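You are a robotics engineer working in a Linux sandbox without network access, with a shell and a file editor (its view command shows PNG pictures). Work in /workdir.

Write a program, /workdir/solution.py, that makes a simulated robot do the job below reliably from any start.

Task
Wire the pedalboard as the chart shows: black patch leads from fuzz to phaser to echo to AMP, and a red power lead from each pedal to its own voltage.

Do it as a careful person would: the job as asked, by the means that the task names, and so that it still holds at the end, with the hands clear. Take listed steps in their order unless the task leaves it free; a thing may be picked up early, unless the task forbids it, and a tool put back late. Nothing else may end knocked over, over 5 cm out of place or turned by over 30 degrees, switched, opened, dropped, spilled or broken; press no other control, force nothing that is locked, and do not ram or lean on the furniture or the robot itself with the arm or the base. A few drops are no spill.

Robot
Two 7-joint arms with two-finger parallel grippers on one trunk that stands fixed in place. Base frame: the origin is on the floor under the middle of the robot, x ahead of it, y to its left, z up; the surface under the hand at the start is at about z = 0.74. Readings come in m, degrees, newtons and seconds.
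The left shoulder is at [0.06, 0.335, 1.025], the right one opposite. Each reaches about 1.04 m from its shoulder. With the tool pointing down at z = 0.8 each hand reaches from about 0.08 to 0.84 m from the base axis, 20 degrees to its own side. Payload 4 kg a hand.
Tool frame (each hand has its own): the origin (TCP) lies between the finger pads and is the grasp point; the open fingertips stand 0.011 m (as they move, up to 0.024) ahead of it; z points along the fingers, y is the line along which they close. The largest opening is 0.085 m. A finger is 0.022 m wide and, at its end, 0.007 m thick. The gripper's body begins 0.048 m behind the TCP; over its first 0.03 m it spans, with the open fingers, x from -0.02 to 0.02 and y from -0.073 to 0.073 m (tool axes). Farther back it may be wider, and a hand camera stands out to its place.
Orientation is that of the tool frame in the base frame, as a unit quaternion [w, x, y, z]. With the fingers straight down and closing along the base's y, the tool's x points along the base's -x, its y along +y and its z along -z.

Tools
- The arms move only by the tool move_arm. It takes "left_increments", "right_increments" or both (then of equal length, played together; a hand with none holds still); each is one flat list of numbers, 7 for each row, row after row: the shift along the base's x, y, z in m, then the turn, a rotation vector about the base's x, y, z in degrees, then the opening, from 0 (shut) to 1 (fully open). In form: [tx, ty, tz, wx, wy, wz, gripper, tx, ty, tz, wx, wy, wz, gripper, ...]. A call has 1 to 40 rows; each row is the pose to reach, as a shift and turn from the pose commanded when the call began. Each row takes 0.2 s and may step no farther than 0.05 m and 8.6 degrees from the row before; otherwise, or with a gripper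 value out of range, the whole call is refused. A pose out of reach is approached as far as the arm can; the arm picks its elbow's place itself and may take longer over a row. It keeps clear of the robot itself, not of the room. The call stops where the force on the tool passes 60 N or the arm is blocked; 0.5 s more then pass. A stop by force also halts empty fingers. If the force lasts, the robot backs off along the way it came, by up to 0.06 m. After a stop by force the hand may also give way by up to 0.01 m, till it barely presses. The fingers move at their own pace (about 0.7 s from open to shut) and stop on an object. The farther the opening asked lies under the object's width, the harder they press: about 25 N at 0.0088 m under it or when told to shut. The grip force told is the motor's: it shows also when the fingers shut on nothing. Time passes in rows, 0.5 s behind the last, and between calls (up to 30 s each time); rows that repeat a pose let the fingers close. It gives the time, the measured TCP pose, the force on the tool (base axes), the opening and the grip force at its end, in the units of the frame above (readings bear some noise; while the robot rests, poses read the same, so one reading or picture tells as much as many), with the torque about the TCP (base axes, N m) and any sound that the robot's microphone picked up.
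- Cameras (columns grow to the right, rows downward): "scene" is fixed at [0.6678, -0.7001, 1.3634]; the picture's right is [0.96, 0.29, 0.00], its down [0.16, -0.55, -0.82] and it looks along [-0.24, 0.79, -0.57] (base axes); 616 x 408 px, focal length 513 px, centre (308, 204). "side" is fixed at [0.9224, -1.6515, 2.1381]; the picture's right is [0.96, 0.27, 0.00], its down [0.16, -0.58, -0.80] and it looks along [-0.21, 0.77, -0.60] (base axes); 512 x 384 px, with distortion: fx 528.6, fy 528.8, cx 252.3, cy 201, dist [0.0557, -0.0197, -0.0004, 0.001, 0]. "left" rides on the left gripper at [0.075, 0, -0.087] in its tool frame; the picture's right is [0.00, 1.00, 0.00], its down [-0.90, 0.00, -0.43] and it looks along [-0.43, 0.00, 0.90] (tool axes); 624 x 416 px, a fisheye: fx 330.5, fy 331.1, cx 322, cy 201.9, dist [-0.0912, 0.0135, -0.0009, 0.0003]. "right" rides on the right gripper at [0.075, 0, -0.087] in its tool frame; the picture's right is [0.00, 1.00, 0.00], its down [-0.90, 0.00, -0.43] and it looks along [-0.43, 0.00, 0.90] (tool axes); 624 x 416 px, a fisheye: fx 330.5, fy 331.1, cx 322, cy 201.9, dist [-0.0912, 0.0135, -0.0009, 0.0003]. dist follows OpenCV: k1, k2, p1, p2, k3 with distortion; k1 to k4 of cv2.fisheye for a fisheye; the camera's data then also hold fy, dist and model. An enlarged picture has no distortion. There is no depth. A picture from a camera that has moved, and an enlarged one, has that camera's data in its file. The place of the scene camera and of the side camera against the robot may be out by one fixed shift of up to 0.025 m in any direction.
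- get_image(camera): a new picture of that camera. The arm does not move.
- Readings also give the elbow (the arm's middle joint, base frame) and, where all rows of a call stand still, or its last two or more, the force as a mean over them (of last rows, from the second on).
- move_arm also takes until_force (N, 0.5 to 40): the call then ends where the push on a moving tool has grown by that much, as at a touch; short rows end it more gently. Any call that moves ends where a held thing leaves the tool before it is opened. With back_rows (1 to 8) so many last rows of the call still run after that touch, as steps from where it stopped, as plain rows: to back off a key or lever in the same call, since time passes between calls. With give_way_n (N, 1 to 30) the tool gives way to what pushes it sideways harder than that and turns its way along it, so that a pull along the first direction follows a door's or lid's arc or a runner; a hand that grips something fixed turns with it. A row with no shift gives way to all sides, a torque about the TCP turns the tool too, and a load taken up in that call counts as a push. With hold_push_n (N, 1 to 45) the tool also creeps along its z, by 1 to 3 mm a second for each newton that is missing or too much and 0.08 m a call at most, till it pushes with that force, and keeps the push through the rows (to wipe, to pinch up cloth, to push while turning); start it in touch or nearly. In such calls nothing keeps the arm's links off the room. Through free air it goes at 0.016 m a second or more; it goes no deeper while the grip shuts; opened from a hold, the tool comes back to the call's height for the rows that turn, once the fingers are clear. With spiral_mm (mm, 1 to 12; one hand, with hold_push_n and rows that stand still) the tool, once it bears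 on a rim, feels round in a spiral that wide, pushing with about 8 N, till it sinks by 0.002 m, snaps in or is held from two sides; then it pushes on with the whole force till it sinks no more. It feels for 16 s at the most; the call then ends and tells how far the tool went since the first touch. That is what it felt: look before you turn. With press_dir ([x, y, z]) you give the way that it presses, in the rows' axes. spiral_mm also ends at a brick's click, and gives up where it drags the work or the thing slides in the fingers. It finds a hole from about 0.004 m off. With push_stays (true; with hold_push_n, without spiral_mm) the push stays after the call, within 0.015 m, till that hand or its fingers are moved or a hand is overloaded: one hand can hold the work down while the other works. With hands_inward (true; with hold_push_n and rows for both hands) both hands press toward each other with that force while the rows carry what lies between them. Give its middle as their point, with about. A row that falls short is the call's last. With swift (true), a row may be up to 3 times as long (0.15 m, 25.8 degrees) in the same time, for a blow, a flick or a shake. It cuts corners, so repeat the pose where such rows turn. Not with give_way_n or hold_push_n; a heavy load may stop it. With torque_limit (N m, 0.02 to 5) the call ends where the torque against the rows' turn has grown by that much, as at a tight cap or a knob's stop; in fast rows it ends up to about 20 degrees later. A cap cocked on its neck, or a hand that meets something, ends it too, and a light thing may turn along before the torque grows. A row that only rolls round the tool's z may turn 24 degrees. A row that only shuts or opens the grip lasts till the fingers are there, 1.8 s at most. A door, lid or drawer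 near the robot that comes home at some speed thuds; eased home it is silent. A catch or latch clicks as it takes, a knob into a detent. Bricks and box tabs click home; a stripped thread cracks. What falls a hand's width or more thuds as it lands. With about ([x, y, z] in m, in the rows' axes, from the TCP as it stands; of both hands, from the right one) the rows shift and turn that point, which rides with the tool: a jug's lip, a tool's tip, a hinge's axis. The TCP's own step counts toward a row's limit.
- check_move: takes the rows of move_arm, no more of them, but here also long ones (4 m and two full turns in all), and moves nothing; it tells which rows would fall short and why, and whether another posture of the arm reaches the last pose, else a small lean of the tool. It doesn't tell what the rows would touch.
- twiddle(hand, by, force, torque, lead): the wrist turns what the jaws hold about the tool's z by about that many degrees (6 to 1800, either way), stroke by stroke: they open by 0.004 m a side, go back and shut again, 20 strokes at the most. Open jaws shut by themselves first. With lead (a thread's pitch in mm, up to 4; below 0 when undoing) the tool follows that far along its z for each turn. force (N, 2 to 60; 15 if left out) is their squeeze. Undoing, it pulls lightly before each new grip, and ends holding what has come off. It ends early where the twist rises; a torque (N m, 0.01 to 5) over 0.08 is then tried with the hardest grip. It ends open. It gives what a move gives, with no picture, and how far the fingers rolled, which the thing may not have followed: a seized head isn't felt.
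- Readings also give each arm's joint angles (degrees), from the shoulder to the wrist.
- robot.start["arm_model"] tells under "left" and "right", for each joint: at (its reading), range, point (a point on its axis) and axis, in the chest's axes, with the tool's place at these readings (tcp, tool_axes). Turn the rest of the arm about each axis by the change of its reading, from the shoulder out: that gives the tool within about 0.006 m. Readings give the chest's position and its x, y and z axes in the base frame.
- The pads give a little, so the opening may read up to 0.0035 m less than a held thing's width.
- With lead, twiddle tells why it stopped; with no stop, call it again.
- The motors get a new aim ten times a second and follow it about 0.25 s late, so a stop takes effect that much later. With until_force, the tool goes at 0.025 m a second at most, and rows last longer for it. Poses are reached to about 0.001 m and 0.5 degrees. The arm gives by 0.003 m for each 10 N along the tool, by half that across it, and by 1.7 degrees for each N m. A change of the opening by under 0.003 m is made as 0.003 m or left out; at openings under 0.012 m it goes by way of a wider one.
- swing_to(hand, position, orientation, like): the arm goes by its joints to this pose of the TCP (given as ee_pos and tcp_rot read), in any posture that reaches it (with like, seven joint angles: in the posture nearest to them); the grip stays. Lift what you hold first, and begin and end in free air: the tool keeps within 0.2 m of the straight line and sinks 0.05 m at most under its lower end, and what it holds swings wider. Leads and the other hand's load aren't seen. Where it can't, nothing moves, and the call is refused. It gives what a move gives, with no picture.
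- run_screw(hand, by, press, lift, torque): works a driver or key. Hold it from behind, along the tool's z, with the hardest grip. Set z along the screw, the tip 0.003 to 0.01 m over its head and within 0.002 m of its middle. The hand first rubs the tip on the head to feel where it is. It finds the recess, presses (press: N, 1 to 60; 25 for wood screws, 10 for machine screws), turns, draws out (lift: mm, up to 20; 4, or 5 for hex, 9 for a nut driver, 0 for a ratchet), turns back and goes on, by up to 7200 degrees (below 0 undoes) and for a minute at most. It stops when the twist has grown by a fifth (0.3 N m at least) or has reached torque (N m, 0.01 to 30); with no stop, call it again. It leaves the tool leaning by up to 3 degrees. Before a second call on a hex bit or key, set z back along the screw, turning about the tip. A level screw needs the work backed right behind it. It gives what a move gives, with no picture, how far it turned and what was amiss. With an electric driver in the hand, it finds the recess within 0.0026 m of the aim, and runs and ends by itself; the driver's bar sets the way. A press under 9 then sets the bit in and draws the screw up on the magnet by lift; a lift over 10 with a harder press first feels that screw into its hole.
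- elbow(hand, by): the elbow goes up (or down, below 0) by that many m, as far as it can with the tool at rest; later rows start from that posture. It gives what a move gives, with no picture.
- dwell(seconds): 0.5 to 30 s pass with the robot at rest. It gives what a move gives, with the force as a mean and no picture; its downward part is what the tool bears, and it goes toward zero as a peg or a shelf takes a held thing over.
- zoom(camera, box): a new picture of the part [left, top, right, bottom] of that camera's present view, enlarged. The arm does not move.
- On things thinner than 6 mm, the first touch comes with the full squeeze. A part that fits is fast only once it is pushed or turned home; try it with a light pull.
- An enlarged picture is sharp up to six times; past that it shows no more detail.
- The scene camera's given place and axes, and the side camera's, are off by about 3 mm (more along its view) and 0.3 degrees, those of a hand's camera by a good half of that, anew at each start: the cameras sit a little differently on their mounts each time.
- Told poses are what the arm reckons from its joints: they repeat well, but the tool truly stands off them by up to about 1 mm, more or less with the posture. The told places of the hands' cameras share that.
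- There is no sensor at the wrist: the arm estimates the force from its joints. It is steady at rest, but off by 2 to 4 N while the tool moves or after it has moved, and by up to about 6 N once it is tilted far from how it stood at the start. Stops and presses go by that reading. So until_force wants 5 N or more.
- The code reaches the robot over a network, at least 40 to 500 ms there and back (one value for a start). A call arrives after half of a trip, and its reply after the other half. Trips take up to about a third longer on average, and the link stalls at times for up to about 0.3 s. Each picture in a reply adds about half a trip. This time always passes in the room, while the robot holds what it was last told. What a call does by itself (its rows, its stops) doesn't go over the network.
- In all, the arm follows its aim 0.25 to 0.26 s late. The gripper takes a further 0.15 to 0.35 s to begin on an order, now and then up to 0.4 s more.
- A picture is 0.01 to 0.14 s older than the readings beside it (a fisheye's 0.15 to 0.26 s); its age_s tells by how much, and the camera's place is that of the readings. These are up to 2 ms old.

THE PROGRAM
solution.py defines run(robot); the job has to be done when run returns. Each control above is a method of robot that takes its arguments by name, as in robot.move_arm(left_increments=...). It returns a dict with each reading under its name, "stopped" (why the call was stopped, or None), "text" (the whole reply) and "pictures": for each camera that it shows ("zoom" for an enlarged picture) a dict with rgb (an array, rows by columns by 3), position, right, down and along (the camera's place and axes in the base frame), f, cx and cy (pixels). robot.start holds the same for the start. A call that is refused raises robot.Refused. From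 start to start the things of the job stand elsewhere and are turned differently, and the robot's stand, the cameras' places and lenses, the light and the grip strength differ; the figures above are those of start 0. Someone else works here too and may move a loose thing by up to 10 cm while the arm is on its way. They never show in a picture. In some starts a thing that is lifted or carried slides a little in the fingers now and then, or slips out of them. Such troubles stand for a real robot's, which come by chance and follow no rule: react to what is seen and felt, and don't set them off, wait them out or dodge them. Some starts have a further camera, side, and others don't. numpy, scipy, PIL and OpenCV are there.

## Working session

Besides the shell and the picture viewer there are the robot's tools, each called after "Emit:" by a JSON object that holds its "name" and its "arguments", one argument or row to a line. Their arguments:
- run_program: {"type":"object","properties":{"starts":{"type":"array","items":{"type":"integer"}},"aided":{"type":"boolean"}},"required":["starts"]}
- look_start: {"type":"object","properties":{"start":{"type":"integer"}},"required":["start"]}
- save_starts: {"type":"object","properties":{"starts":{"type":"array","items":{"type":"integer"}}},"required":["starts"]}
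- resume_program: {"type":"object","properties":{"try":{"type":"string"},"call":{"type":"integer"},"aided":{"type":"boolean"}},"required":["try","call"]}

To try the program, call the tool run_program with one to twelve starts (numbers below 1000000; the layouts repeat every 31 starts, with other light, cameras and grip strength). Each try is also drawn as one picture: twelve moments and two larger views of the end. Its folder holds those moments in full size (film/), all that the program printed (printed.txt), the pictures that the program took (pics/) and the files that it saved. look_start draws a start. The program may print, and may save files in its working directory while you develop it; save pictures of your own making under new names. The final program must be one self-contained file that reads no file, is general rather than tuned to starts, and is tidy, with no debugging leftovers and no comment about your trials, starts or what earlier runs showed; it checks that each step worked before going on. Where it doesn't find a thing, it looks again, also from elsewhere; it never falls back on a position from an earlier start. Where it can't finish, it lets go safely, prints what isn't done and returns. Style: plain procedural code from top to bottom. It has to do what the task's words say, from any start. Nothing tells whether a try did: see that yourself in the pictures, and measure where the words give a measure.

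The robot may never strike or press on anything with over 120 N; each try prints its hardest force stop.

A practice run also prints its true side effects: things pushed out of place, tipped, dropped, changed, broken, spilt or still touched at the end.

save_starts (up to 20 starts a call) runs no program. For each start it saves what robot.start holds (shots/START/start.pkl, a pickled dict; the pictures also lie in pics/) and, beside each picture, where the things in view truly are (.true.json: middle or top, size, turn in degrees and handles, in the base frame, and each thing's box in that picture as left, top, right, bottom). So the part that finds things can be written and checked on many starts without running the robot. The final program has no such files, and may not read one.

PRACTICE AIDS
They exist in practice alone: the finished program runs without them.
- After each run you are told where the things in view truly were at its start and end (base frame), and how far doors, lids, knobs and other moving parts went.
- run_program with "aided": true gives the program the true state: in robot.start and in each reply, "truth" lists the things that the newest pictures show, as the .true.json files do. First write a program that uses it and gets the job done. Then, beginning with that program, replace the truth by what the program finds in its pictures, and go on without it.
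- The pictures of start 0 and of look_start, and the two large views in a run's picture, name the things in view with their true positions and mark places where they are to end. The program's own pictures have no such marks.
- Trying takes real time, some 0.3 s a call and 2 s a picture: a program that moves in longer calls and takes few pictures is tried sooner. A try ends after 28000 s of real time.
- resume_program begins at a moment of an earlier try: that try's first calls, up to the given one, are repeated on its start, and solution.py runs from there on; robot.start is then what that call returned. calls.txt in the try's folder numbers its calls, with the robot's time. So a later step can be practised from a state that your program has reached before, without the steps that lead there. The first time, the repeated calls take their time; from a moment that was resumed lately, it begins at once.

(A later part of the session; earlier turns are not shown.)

View /tmp/a.png

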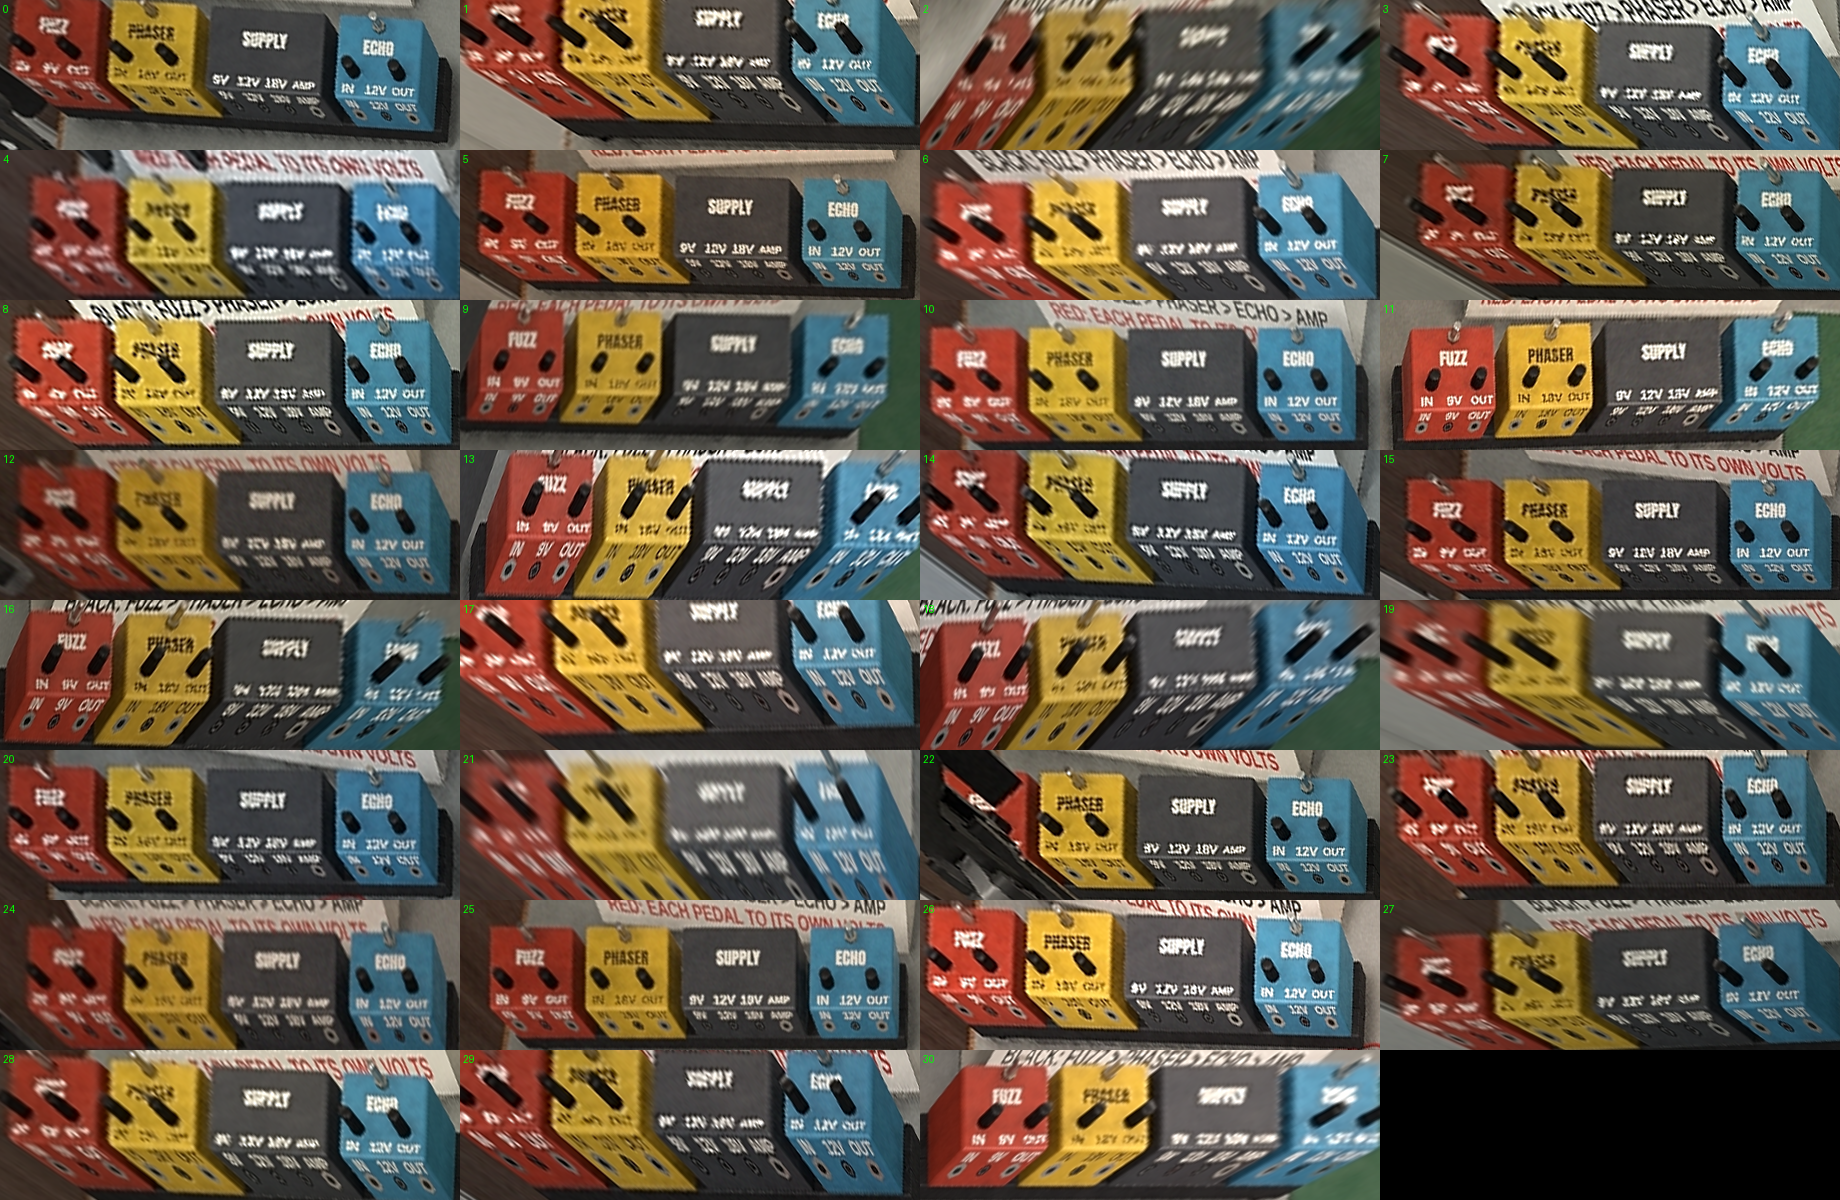

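```bash
cd /workdir; ls; ls dev runs; cat dev/geo.py; cat dev/mot0.py
```

```text
dev
pics
runs
shots
solution.py
start0
dev:
b0.pkl
ex1.py
ex2.py
ex3.py
ex4.py
ex5.py
ex6.py
geo.py
mont.py
mot0.py
rough.pkl
t1.py
t2.py
t3.py
t4.py
t5.py
t6.py

runs:
003_start0
004_start0
005_start0
006_start0
007_start0
008_start0
009_start0
import numpy as np, cv2
from scipy.spatial.transform import Rotation as Rot

def project(pic, pts):
    d = np.asarray(pts, float) - np.asarray(pic['position'])
    x, y, z = d @ np.asarray(pic['right']), d @ np.asarray(pic['down']), d @ np.asarray(pic['along'])
    f = pic['f']; fy = pic.get('fy', f)
    if pic.get('model') == 'fisheye':
        r = np.hypot(x, y) + 1e-12
        t = np.arctan2(r, z); k = pic['dist']; t2 = t * t
        s = t * (1 + t2 * (k[0] + t2 * (k[1] + t2 * (k[2] + t2 * k[3])))) / r
        a, b = x * s, y * s
    else:
        z = np.maximum(z, 1e-6)
        a, b = x / z, y / z
        if pic.get('model') == 'radial':
            k1, k2, p1, p2, k3 = pic['dist']; r2 = np.minimum(a * a + b * b, 2.0)
            s = 1 + r2 * (k1 + r2 * (k2 + r2 * k3))
            a, b = a * s + 2 * p1 * a * b + p2 * (r2 + 2 * a * a), b * s + p1 * (r2 + 2 * b * b) + 2 * p2 * a * b
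    return np.stack([f * a + pic['cx'], fy * b + pic['cy']], -1)

def rays(pic, uv):
    uv = np.asarray(uv, float)
    a = (uv[..., 0] - pic['cx']) / pic['f']; b = (uv[..., 1] - pic['cy']) / pic.get('fy', pic['f'])
    if pic.get('model') == 'fisheye':
        td = np.hypot(a, b) + 1e-12; t = td.copy(); k = pic['dist']
        for _ in range(12):
            t2 = t * t
            t = td / (1 + t2 * (k[0] + t2 * (k[1] + t2 * (k[2] + t2 * k[3]))))
        s = np.sin(t) / td; x, y, z = a * s, b * s, np.cos(t)
    else:
        x, y, z = a, b, np.ones_like(a)
    d = x[..., None] * np.asarray(pic['right']) + y[..., None] * np.asarray(pic['down']) + z[..., None] * np.asarray(pic['along'])
    return d / np.linalg.norm(d, axis=-1, keepdims=True)

def on_plane(pic, uv, z):
    d = rays(pic, uv); p = np.asarray(pic['position'])
    return p + d * ((z - p[2]) / d[..., 2])[..., None]

def ortho(pic, origin, ex, ey, w, h, res):
    i, j = np.meshgrid(np.arange(w), np.arange(h))
    P = np.asarray(origin) + i[..., None] * res * np.asarray(ex) + j[..., None] * res * np.asarray(ey)
    uv = project(pic, P).astype(np.float32)
    return cv2.remap(pic['rgb'], uv[..., 0], uv[..., 1], cv2.INTER_CUBIC)
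import pickle, time
def quat_R(q): return Rot.from_quat([q[1], q[2], q[3], q[0]]).as_matrix()
def down(yaw, pitch=0.0):
    return Rot.from_euler('ZY', [yaw, -pitch], degrees=True).as_matrix() @ np.diag([-1.0, 1.0, -1.0])
class H:
    def __init__(s, robot):
        s.r = robot; s.last = robot.start; s.log = []
        s.cmd = {h: (np.array(robot.start[h + '_ee_pos']), quat_R(robot.start[h + '_tcp_rot'])) for h in ('left', 'right')}
        s.grip = {h: robot.start[h + '_finger_gap'] / 0.085 for h in ('left', 'right')}
    def go(s, h, p, R=None, gap=None, step=0.04, extra=0, **kw):
        p0, R0 = s.cmd[h]; R = R0 if R is None else R
        g = min(1, s.grip[h] if gap is None else gap / 0.085); s.grip[h] = g
        d = np.array(p) - p0; w = np.degrees(Rot.from_matrix(R @ R0.T).as_rotvec())
        n = int(max(1, np.ceil(np.linalg.norm(d) / step), np.ceil(np.linalg.norm(w) / 8)))
        rows = []
        for k in range(1, n + 1 + extra):
            t = min(1, k / n); rows += [*(d * t), *(w * t), g]
        r = s.r.move_arm(**{h + '_increments': [float(x) for x in rows]}, **kw)
        s.last = r
        s.cmd[h] = (np.array(p, float), R) if not r['stopped'] else (np.array(r[h + '_ee_pos']), quat_R(r[h + '_tcp_rot']))
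        print('go', h, np.round(p, 4), '->', r[h + '_ee_pos'], 'F', r[h + '_force'], 'gap', r[h + '_finger_gap'], r[h + '_grasp_force'], r[h + '_wrist_torque'], brief(r), r['clock'])
        s.log.append(r)
        return r
    def pic(s, c):
        r = s.r.get_image(camera=c); s.log.append(r); return r['pictures'][c]
    def zoom(s, c, box):
        r = s.r.zoom(camera=c, box=box); s.log.append(r); return r['pictures']['zoom']
    def save(s): pickle.dump(s.log, open('log.pkl', 'wb'))
def brief(r):
    return [l for l in r['text'].split('\n') if not any(l.startswith(k) for k in ('left_', 'right_', 'chest', 'clock', 'left j', 'right j'))]
def flip(h, hand):
    r = h.last; j = list(r[hand + '_joint angles']); j[4] -= 180; j[5] = -j[5]; j[6] -= 180
    h.last = h.r.swing_to(hand=hand, position=r[hand + '_ee_pos'], orientation=r[hand + '_tcp_rot'], like=j)
def plugs(r, name='patch plug'):
    print('   ', [(t['centre'], t['yaw'], t['tilt']) for t in r['truth'] if t['name'] == name and t['centre'][2] > 0.76])
def tri(obs):
    A=np.zeros((3,3));b=np.zeros(3)
    for p,uv in obs:
        d=rays(p,np.array(uv,float));M=np.eye(3)-np.outer(d,d);A+=M;b+=M@p['position']
    x=np.linalg.solve(A,b)
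    return x,[np.round(project(p,x)-uv,1) for p,uv in obs]
```

```bash
cd /workdir; cat dev/t6.py; cat dev/t4.py; cat dev/mont.py; cat dev/ex6.py
```

```text
from geo import *
from mont import mont
import pickle,time
BOXES=[('red',0.034,0.05),('yellow',0.154,0.05),('dark',0.294,0.07),('blue',0.434,0.05)]
def colours(rgb):
    c=cv2.GaussianBlur(rgb.astype(np.float32),(0,0),1.0)
    r,g,b=np.moveaxis(c/(c.sum(2,keepdims=True)+30),2,0)
    ramp=lambda x,a,b: np.clip((x-a)/(b-a),0,1)
    red=ramp(r-g,0.15,0.28)*ramp(g-b,0.14,0.08)
    yellow=ramp(g-b,0.12,0.22)*ramp(r-g,-0.03,0.02)*ramp(r-g,0.24,0.17)
    blue=ramp(b-r,0.12,0.2)*ramp(g-r,0.06,0.12)
    return np.dstack([red,yellow,blue])
def rough(pics,z):
    res=0.008; N=200; org=np.array([-0.2,-0.9,z])
    tot=0
    for p in pics:
        tot=tot+ortho(dict(p,rgb=colours(p['rgb'])),org,[1,0,0],[0,1,0],N,N+25,res).clip(0,1)
    tot=np.float32(tot)
    gy,gx=(np.mgrid[-36:37,-36:37]*res)
    best=[]
    for yaw in range(-180,180,3):
        c,s=np.cos(np.radians(yaw)),np.sin(np.radians(yaw))
        u=gx*s-gy*c+0.234; d=gx*c+gy*s
        sc=[]
        for k,uc in enumerate((0.034,0.154,0.434)):
            m=np.maximum(abs(u-uc),abs(d)); inn=(m<0.047); out=(m>0.06)&(m<0.085)&(d>-0.05)
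            K=np.float32(inn/inn.sum()-0.5*out/out.sum())
            sc.append(cv2.filter2D(tot[...,k],-1,K,borderType=cv2.BORDER_CONSTANT))
        S=np.sqrt(np.maximum(sc,0)).sum(0)
        y,x=np.unravel_index(S.argmax(),S.shape)
        best.append((S[y,x],yaw,org[0]+x*res-0.05*c-0.234*s,org[1]+y*res-0.05*s+0.234*c))
    best.sort(reverse=True)
    b=best[0]; second=[q for q in best if abs(q[1]-b[1])>20 or np.hypot(q[2]-b[2],q[3]-b[3])>0.1][0]
    return b,second[0]
if __name__=='__main__':
  out={};tiles=[]
  for i in range(31):
    s=pickle.load(open(f'../shots/{i}/start.pkl','rb'));t=time.time()
    b,sec=rough([s['pictures'][c] for c in ('scene','left','right')],0.81); out[i]=b
    n=np.array([np.cos(np.radians(b[1])),np.sin(np.radians(b[1])),0]);u=np.array([n[1],-n[0],0]);O=np.array([b[2],b[3],0])
    dist=lambda uu,sh:round(float(np.linalg.norm((O+uu*u-0.015*n)[:2]-[0.06,sh])),2)
    print(i,np.round(b,3),round(float(sec),2),'R',dist(.034,-.335),dist(.468,-.335),'L',dist(.034,.335),dist(.243,.335),dist(.468,.335),round(time.time()-t,1))
    tiles.append(ortho(s['pictures']['scene'],O-0.05*u+0.13*n+[0,0,.81],u,-n,460,150,0.00125))
  pickle.dump(out,open('rough.pkl','wb')); mont(tiles,4,labels=list(range(31)))
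from geo import *
from mont import mont
from scipy.optimize import least_squares
import pickle
L=pickle.load(open('../runs/003_start0/log.pkl','rb'))
P=[list(r['pictures'].values())[0] for r in L if r['pictures']]
U=np.array([0,34,68,120,154,188,240,274,308,342,394,428,462])/1000
HEX=[0,2,3,5,9,10,12]
def frame(b): 
    n=np.array([np.cos(b[3]),np.sin(b[3]),0]); return np.array(b[:3]),np.array([n[1],-n[0],0]),n
b=np.array([0.4611-0.068*.74,0.1795+.068*.67,0.786,np.radians(48)])
res=2.5e-4
def templ(j):
    r=np.hypot(*np.mgrid[-24:25,-24:25])*res*1000
    if j in HEX: return cv2.GaussianBlur((r>3.3).astype(np.float32),(0,0),2)[2:-2,2:-2]
    r=np.hypot(*np.mgrid[-32:33,-32:33])*res*1000
    return cv2.GaussianBlur(((r>5.8)+.5*((r>3)&(r<3.6))).astype(np.float32),(0,0),2)
def centre(p,X,u,j,S):
    T=templ(j); h=T.shape[0]//2+S
    im=ortho(p,X-h*res*u+[0,0,h*res],u,[0,0,-1],2*h+1,2*h+1,res).astype(np.float32)
    g=im.mean(2) if j in HEX else im.max(2)
    sc=cv2.matchTemplate(g,T,cv2.TM_CCOEFF_NORMED)
    y,x=np.unravel_index(sc.argmax(),sc.shape)
    if sc[y,x]<.75 or min(x,y)==0 or max(x,y)==2*S: return None
    dx=.5*(sc[y,x-1]-sc[y,x+1])/(sc[y,x-1]-2*sc[y,x]+sc[y,x+1]);dy=.5*(sc[y-1,x]-sc[y+1,x])/(sc[y-1,x]-2*sc[y,x]+sc[y+1,x])
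    return project(p,X+(x+dx-S)*res*u-[0,0,(y+dy-S)*res])
def resid(x,free):
    o,u,n=frame(x[:4]); UU=U+(np.r_[0,x[4:16]] if free else 0)
    return np.concatenate([(project(P[k],o+UU[j]*u)-c)*330/P[k]['f'] for k,j,c in obs])
for S in (30,20,16):
    o,u,n=frame(b); obs=[]
    for k,p in enumerate(P):
        for j in range(13):
            X=o+U[j]*u; uv=project(p,X); H,W=p['rgb'].shape[:2]
            if not(20<uv[0]<W-20 and 20<uv[1]<H-20) or k==0: continue
            c=centre(p,X,u,j,S)
            if c is not None: obs.append((k,j,c))
    r=least_squares(resid,b,args=(0,),loss='soft_l1',f_scale=.3); b=r.x; print(len(obs),r.x,np.degrees(r.x[3]),np.median(abs(r.fun)))
r2=least_squares(resid,np.r_[r.x,np.zeros(12)],args=(1,),loss='soft_l1',f_scale=.3); print(r2.x[:4],np.round(r2.x[4:]*1000,1),np.median(abs(r2.fun)))
print([(k,j,*np.round(e,1).tolist()) for (k,j,c),e in zip(obs,r.fun.reshape(-1,2))])
o,u,n=frame(r.x); pickle.dump(r.x,open('b0.pkl','wb'))
def ruler(im,res):
    for x in range(0,im.shape[1],int(round(.01/res))): im[-8 if round(x*res*100)%5 else -20:,x]=(255,0,255)
    for y in range(0,im.shape[0],int(round(.01/res))): im[y,:8 if round(y*res*100)%5 else 20]=(255,0,255)
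    return im
ims=[ruler(ortho(P[k],o-0.05*u+[0,0,0.04],u,[0,0,-1],1650,270,1/3000),1/3000) for k in (3,)]
ims+=[ruler(ortho(P[k],o-0.05*u+.12*n+[0,0,z],u,-n,1650,420,1/3000),1/3000) for k,z in ((3,0.024),(6,0.024))]
Image=np.vstack(ims); mont([Image],1)
import sys, numpy as np
from PIL import Image, ImageDraw
def mont(ims, cols, out='/tmp/a.png', labels=None, scale=1):
    ims=[np.array(Image.open(i).convert('RGB')) if isinstance(i,str) else i for i in ims]
    H=max(i.shape[0] for i in ims);W=max(i.shape[1] for i in ims)
    o=np.zeros((H*(-(-len(ims)//cols)),W*cols,3),np.uint8)
    for k,i in enumerate(ims):
        if i.ndim==2: i=np.dstack([i]*3)
        o[k//cols*H:k//cols*H+i.shape[0],k%cols*W:k%cols*W+i.shape[1]]=i
    im=Image.fromarray(o)
    if scale!=1: im=im.resize((int(im.width*scale),int(im.height*scale)),Image.LANCZOS)
    if labels:
        d=ImageDraw.Draw(im)
        for k,l in enumerate(labels): d.text((k%cols*W*scale+3,k//cols*H*scale+3),str(l),fill=(0,255,0))
    im.save(out)
if __name__=='__main__':
    mont(sys.argv[3:],int(sys.argv[1]),labels=[f.split('/')[-1] for f in sys.argv[3:]],scale=float(sys.argv[2]))
U=np.array([0,34,68,120,154,188,243,277,311,345,400,434,468])/1000
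HEX=[0,2,3,5,9,10,12]; RES=2e-4
def templ(j):
    r=np.hypot(*np.mgrid[-28:29,-28:29])*RES*1000
    if j in HEX: return cv2.GaussianBlur((r>3.3).astype(np.float32),(0,0),2)
    r=np.hypot(*np.mgrid[-34:35,-34:35])*RES*1000
    return cv2.GaussianBlur(((r>5.8)+1.0*((r>3)&(r<3.6))).astype(np.float32),(0,0),1.5)
def centre(p,X,u,j,S=30):
    T=templ(j); h=T.shape[0]//2+S
    im=ortho(p,X-h*RES*u+[0,0,h*RES],u,[0,0,-1],2*h+1,2*h+1,RES).astype(np.float32)
    sc=cv2.matchTemplate(im.mean(2),T,cv2.TM_CCOEFF_NORMED)
    y,x=np.unravel_index(sc.argmax(),sc.shape); print('jack',j,sc.max(),(x-S)*RES,(y-S)*RES)
    return project(p,X+(x-S)*RES*u-[0,0,(y-S)*RES])
def run(robot):
    h = H(robot); h.grip['right'] = 0
    Y = 47.3; n = np.array([np.cos(np.radians(Y)), np.sin(np.radians(Y)), 0]); u = np.array([n[1], -n[0], 0]); Z = np.array([0, 0, 1.0])
    O = np.array([0.4106, 0.2233, 0.786]) + 0.002 * n
    def insert(j, tip, dz, steps, name):
        J = O + U[j] * u
        h.go('right', J - 0.10 * n + 0.04 * Z, down(Y), step=0.03)
        h.go('right', J - (tip + 0.016) * n + dz * Z, down(Y), step=0.02, extra=1)
        p = h.zoom('right', [222, 216, 422, 416]); J = on_plane(p, centre(p, J, u, j), 0.786); print(J)
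        h.pic('scene')
        h.go('right', J - (tip + 0.005) * n + dz * Z, down(Y), step=0.02, extra=1)
        for d in steps:
            r = h.go('right', J + (d - tip) * n + dz * Z, step=0.003, extra=0)
            print('      depth', round((np.array(r['right_ee_pos']) - J) @ n + tip, 4), 'push', round(-np.array(r['right_force']) @ n, 1))
            if 'snap' in r['text']: break
        h.zoom('right', [222, 216, 422, 416]); h.pic('scene')
        P = np.array(r['right_ee_pos'])
        h.go('right', P, extra=1)
        h.go('right', P, gap=0.024, extra=3)
        h.go('right', P - 0.005 * n + 0.08 * Z, step=0.02)
        h.pic('right'); h.pic('scene')
    insert(12, 0.045, 0.0195, (0.005, 0.015, 0.022, 0.026, 0.030, 0.034, 0.038, 0.042, 0.046, 0.05), 'patch plug')
    a = np.array([np.cos(np.radians(135)), np.sin(np.radians(135)), 0])
    c = np.array([0.551, -0.085, 0])
    h.go('right', c + [0, 0, 0.88], down(135), gap=0.026)
    h.go('right', c + [0, 0, 0.80], extra=1); h.pic('right')
    h.go('right', c + [0, 0, 0.7655], step=0.01, extra=1)
    h.go('right', c + [0, 0, 0.7655], gap=0.0, extra=3)
    h.go('right', c + [0, 0, 0.86], step=0.02)
    h.zoom('right', [222, 216, 422, 416])
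    insert(11, 0.0245, 0.020, (0.003, 0.006, 0.009, 0.012, 0.015, 0.018, 0.021, 0.024, 0.027), 'power plug')
    h.save()
```

View /workdir/start0/pics/000_scene.png

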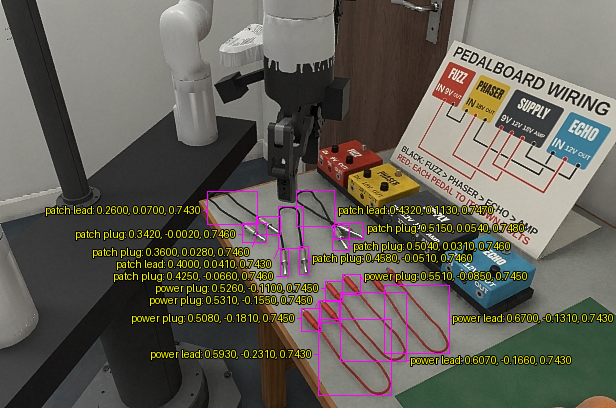

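```bash
cd /workdir; python3 dev/mont.py 3 1 $(for i in 1 3 5 7 8 14 21 24 25; do ls shots/$i/pics/*scene.png; done); cat shots/7/pics/*scene.true.json | head -c 3000
```

```text
{"time_s": 0.0, "things": [{"name": "patch lead", "centre": [0.326, 0.09, 0.743], "corners": [[0.359, 0.022, 0.746], [0.386, 0.044, 0.746], [0.297, 0.147, 0.742], [0.276, 0.129, 0.742]], "top_z": 0.746, "box": [213, 239, 247, 270]}, {"name": "patch plug", "centre": [0.38, -0.004, 0.746], "size": [0.013, 0.013, 0.07], "yaw": -141.0, "tilt": 90, "foot_top_z": [0.74, 0.753], "box": [226, 269, 238, 291]}, {"name": "patch plug", "centre": [0.407, 0.018, 0.746], "size": [0.013, 0.013, 0.07], "yaw": -141.0, "tilt": 90, "foot_top_z": [0.74, 0.753], "box": [245, 266, 259, 287]}, {"name": "patch lead", "centre": [0.351, 0.177, 0.743], "corners": [[0.387, 0.11, 0.746], [0.413, 0.133, 0.746], [0.32, 0.232, 0.742], [0.3, 0.213, 0.742]], "top_z": 0.746, "box": [244, 225, 280, 253]}, {"name": "patch plug", "centre": [0.409, 0.085, 0.746], "size": [0.013, 0.013, 0.07], "yaw": -138.0, "tilt": 90, "foot_top_z": [0.74, 0.753], "box": [262, 251, 276, 270]}, {"name": "patch plug", "centre": [0.435, 0.108, 0.746], "size": [0.013, 0.013, 0.07], "yaw": 42.0, "tilt": 90, "foot_top_z": [0.74, 0.753], "box": [279, 248, 295, 266]}, {"name": "patch lead", "centre": [0.508, 0.179, 0.743], "corners": [[0.53, 0.105, 0.746], [0.56, 0.123, 0.746], [0.49, 0.239, 0.742], [0.465, 0.225, 0.742]], "top_z": 0.746, "box": [320, 235, 354, 265]}, {"name": "patch plug", "centre": [0.547, 0.077, 0.746], "size": [0.013, 0.013, 0.07], "yaw": -150.0, "tilt": 90, "foot_top_z": [0.74, 0.753], "box": [333, 264, 346, 285]}, {"name": "patch plug", "centre": [0.577, 0.094, 0.746], "size": [0.013, 0.013, 0.07], "yaw": -150.0, "tilt": 90, "foot_top_z":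 [0.74, 0.753], "box": [352, 262, 366, 284]}, {"name": "power lead", "centre": [0.535, -0.063, 0.743], "corners": [[0.542, -0.125, 0.742], [0.565, -0.118, 0.742], [0.525, 0.015, 0.745], [0.494, -0.002, 0.745]], "top_z": 0.746, "box": [292, 289, 320, 344]}, {"name": "power plug", "centre": [0.483, 0.018, 0.745], "size": [0.011, 0.011, 0.05], "yaw": 28.0, "tilt": 90, "foot_top_z": [0.74, 0.751], "box": [289, 277, 298, 293]}, {"name": "power plug", "centre": [0.514, 0.035, 0.745], "size": [0.011, 0.011, 0.05], "yaw": -151.0, "tilt": 90, "foot_top_z": [0.74, 0.751], "box": [310, 275, 319, 291]}, {"name": "power lead", "centre": [0.657, -0.138, 0.743], "corners": [[0.592, -0.099, 0.745], [0.693, -0.189, 0.742], [0.71, -0.172, 0.742], [0.616, -0.074, 0.745]], "top_z": 0.746, "box": [335, 329, 410, 395]}, {"name": "power plug", "centre": [0.575, -0.083, 0.745], "size": [0.011, 0.011, 0.05], "yaw": 46.0, "tilt": 90, "foot_top_z": [0.74, 0.751], "box": [319, 318, 338, 338]}, {"name": "power plug", "centre": [0.599, -0.058, 0.745], "size": [0.011, 0.011, 0.05], "yaw": 46.0, "tilt": 90, "foot_top_z": [0.74, 0.751], "box": [339, 312, 358, 331]}, {"name": "power lead", "centre": [0.738, -0.109, 0.742], "corners": [[0.751, -0.167, 0.742], [0.779, -0.147, 0.742], [0.713, -0.036, 0.745], [0.687, -0.06, 0.745]], "top_z": 0.746, "box": [407, 327, 470, 396]}]}
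```

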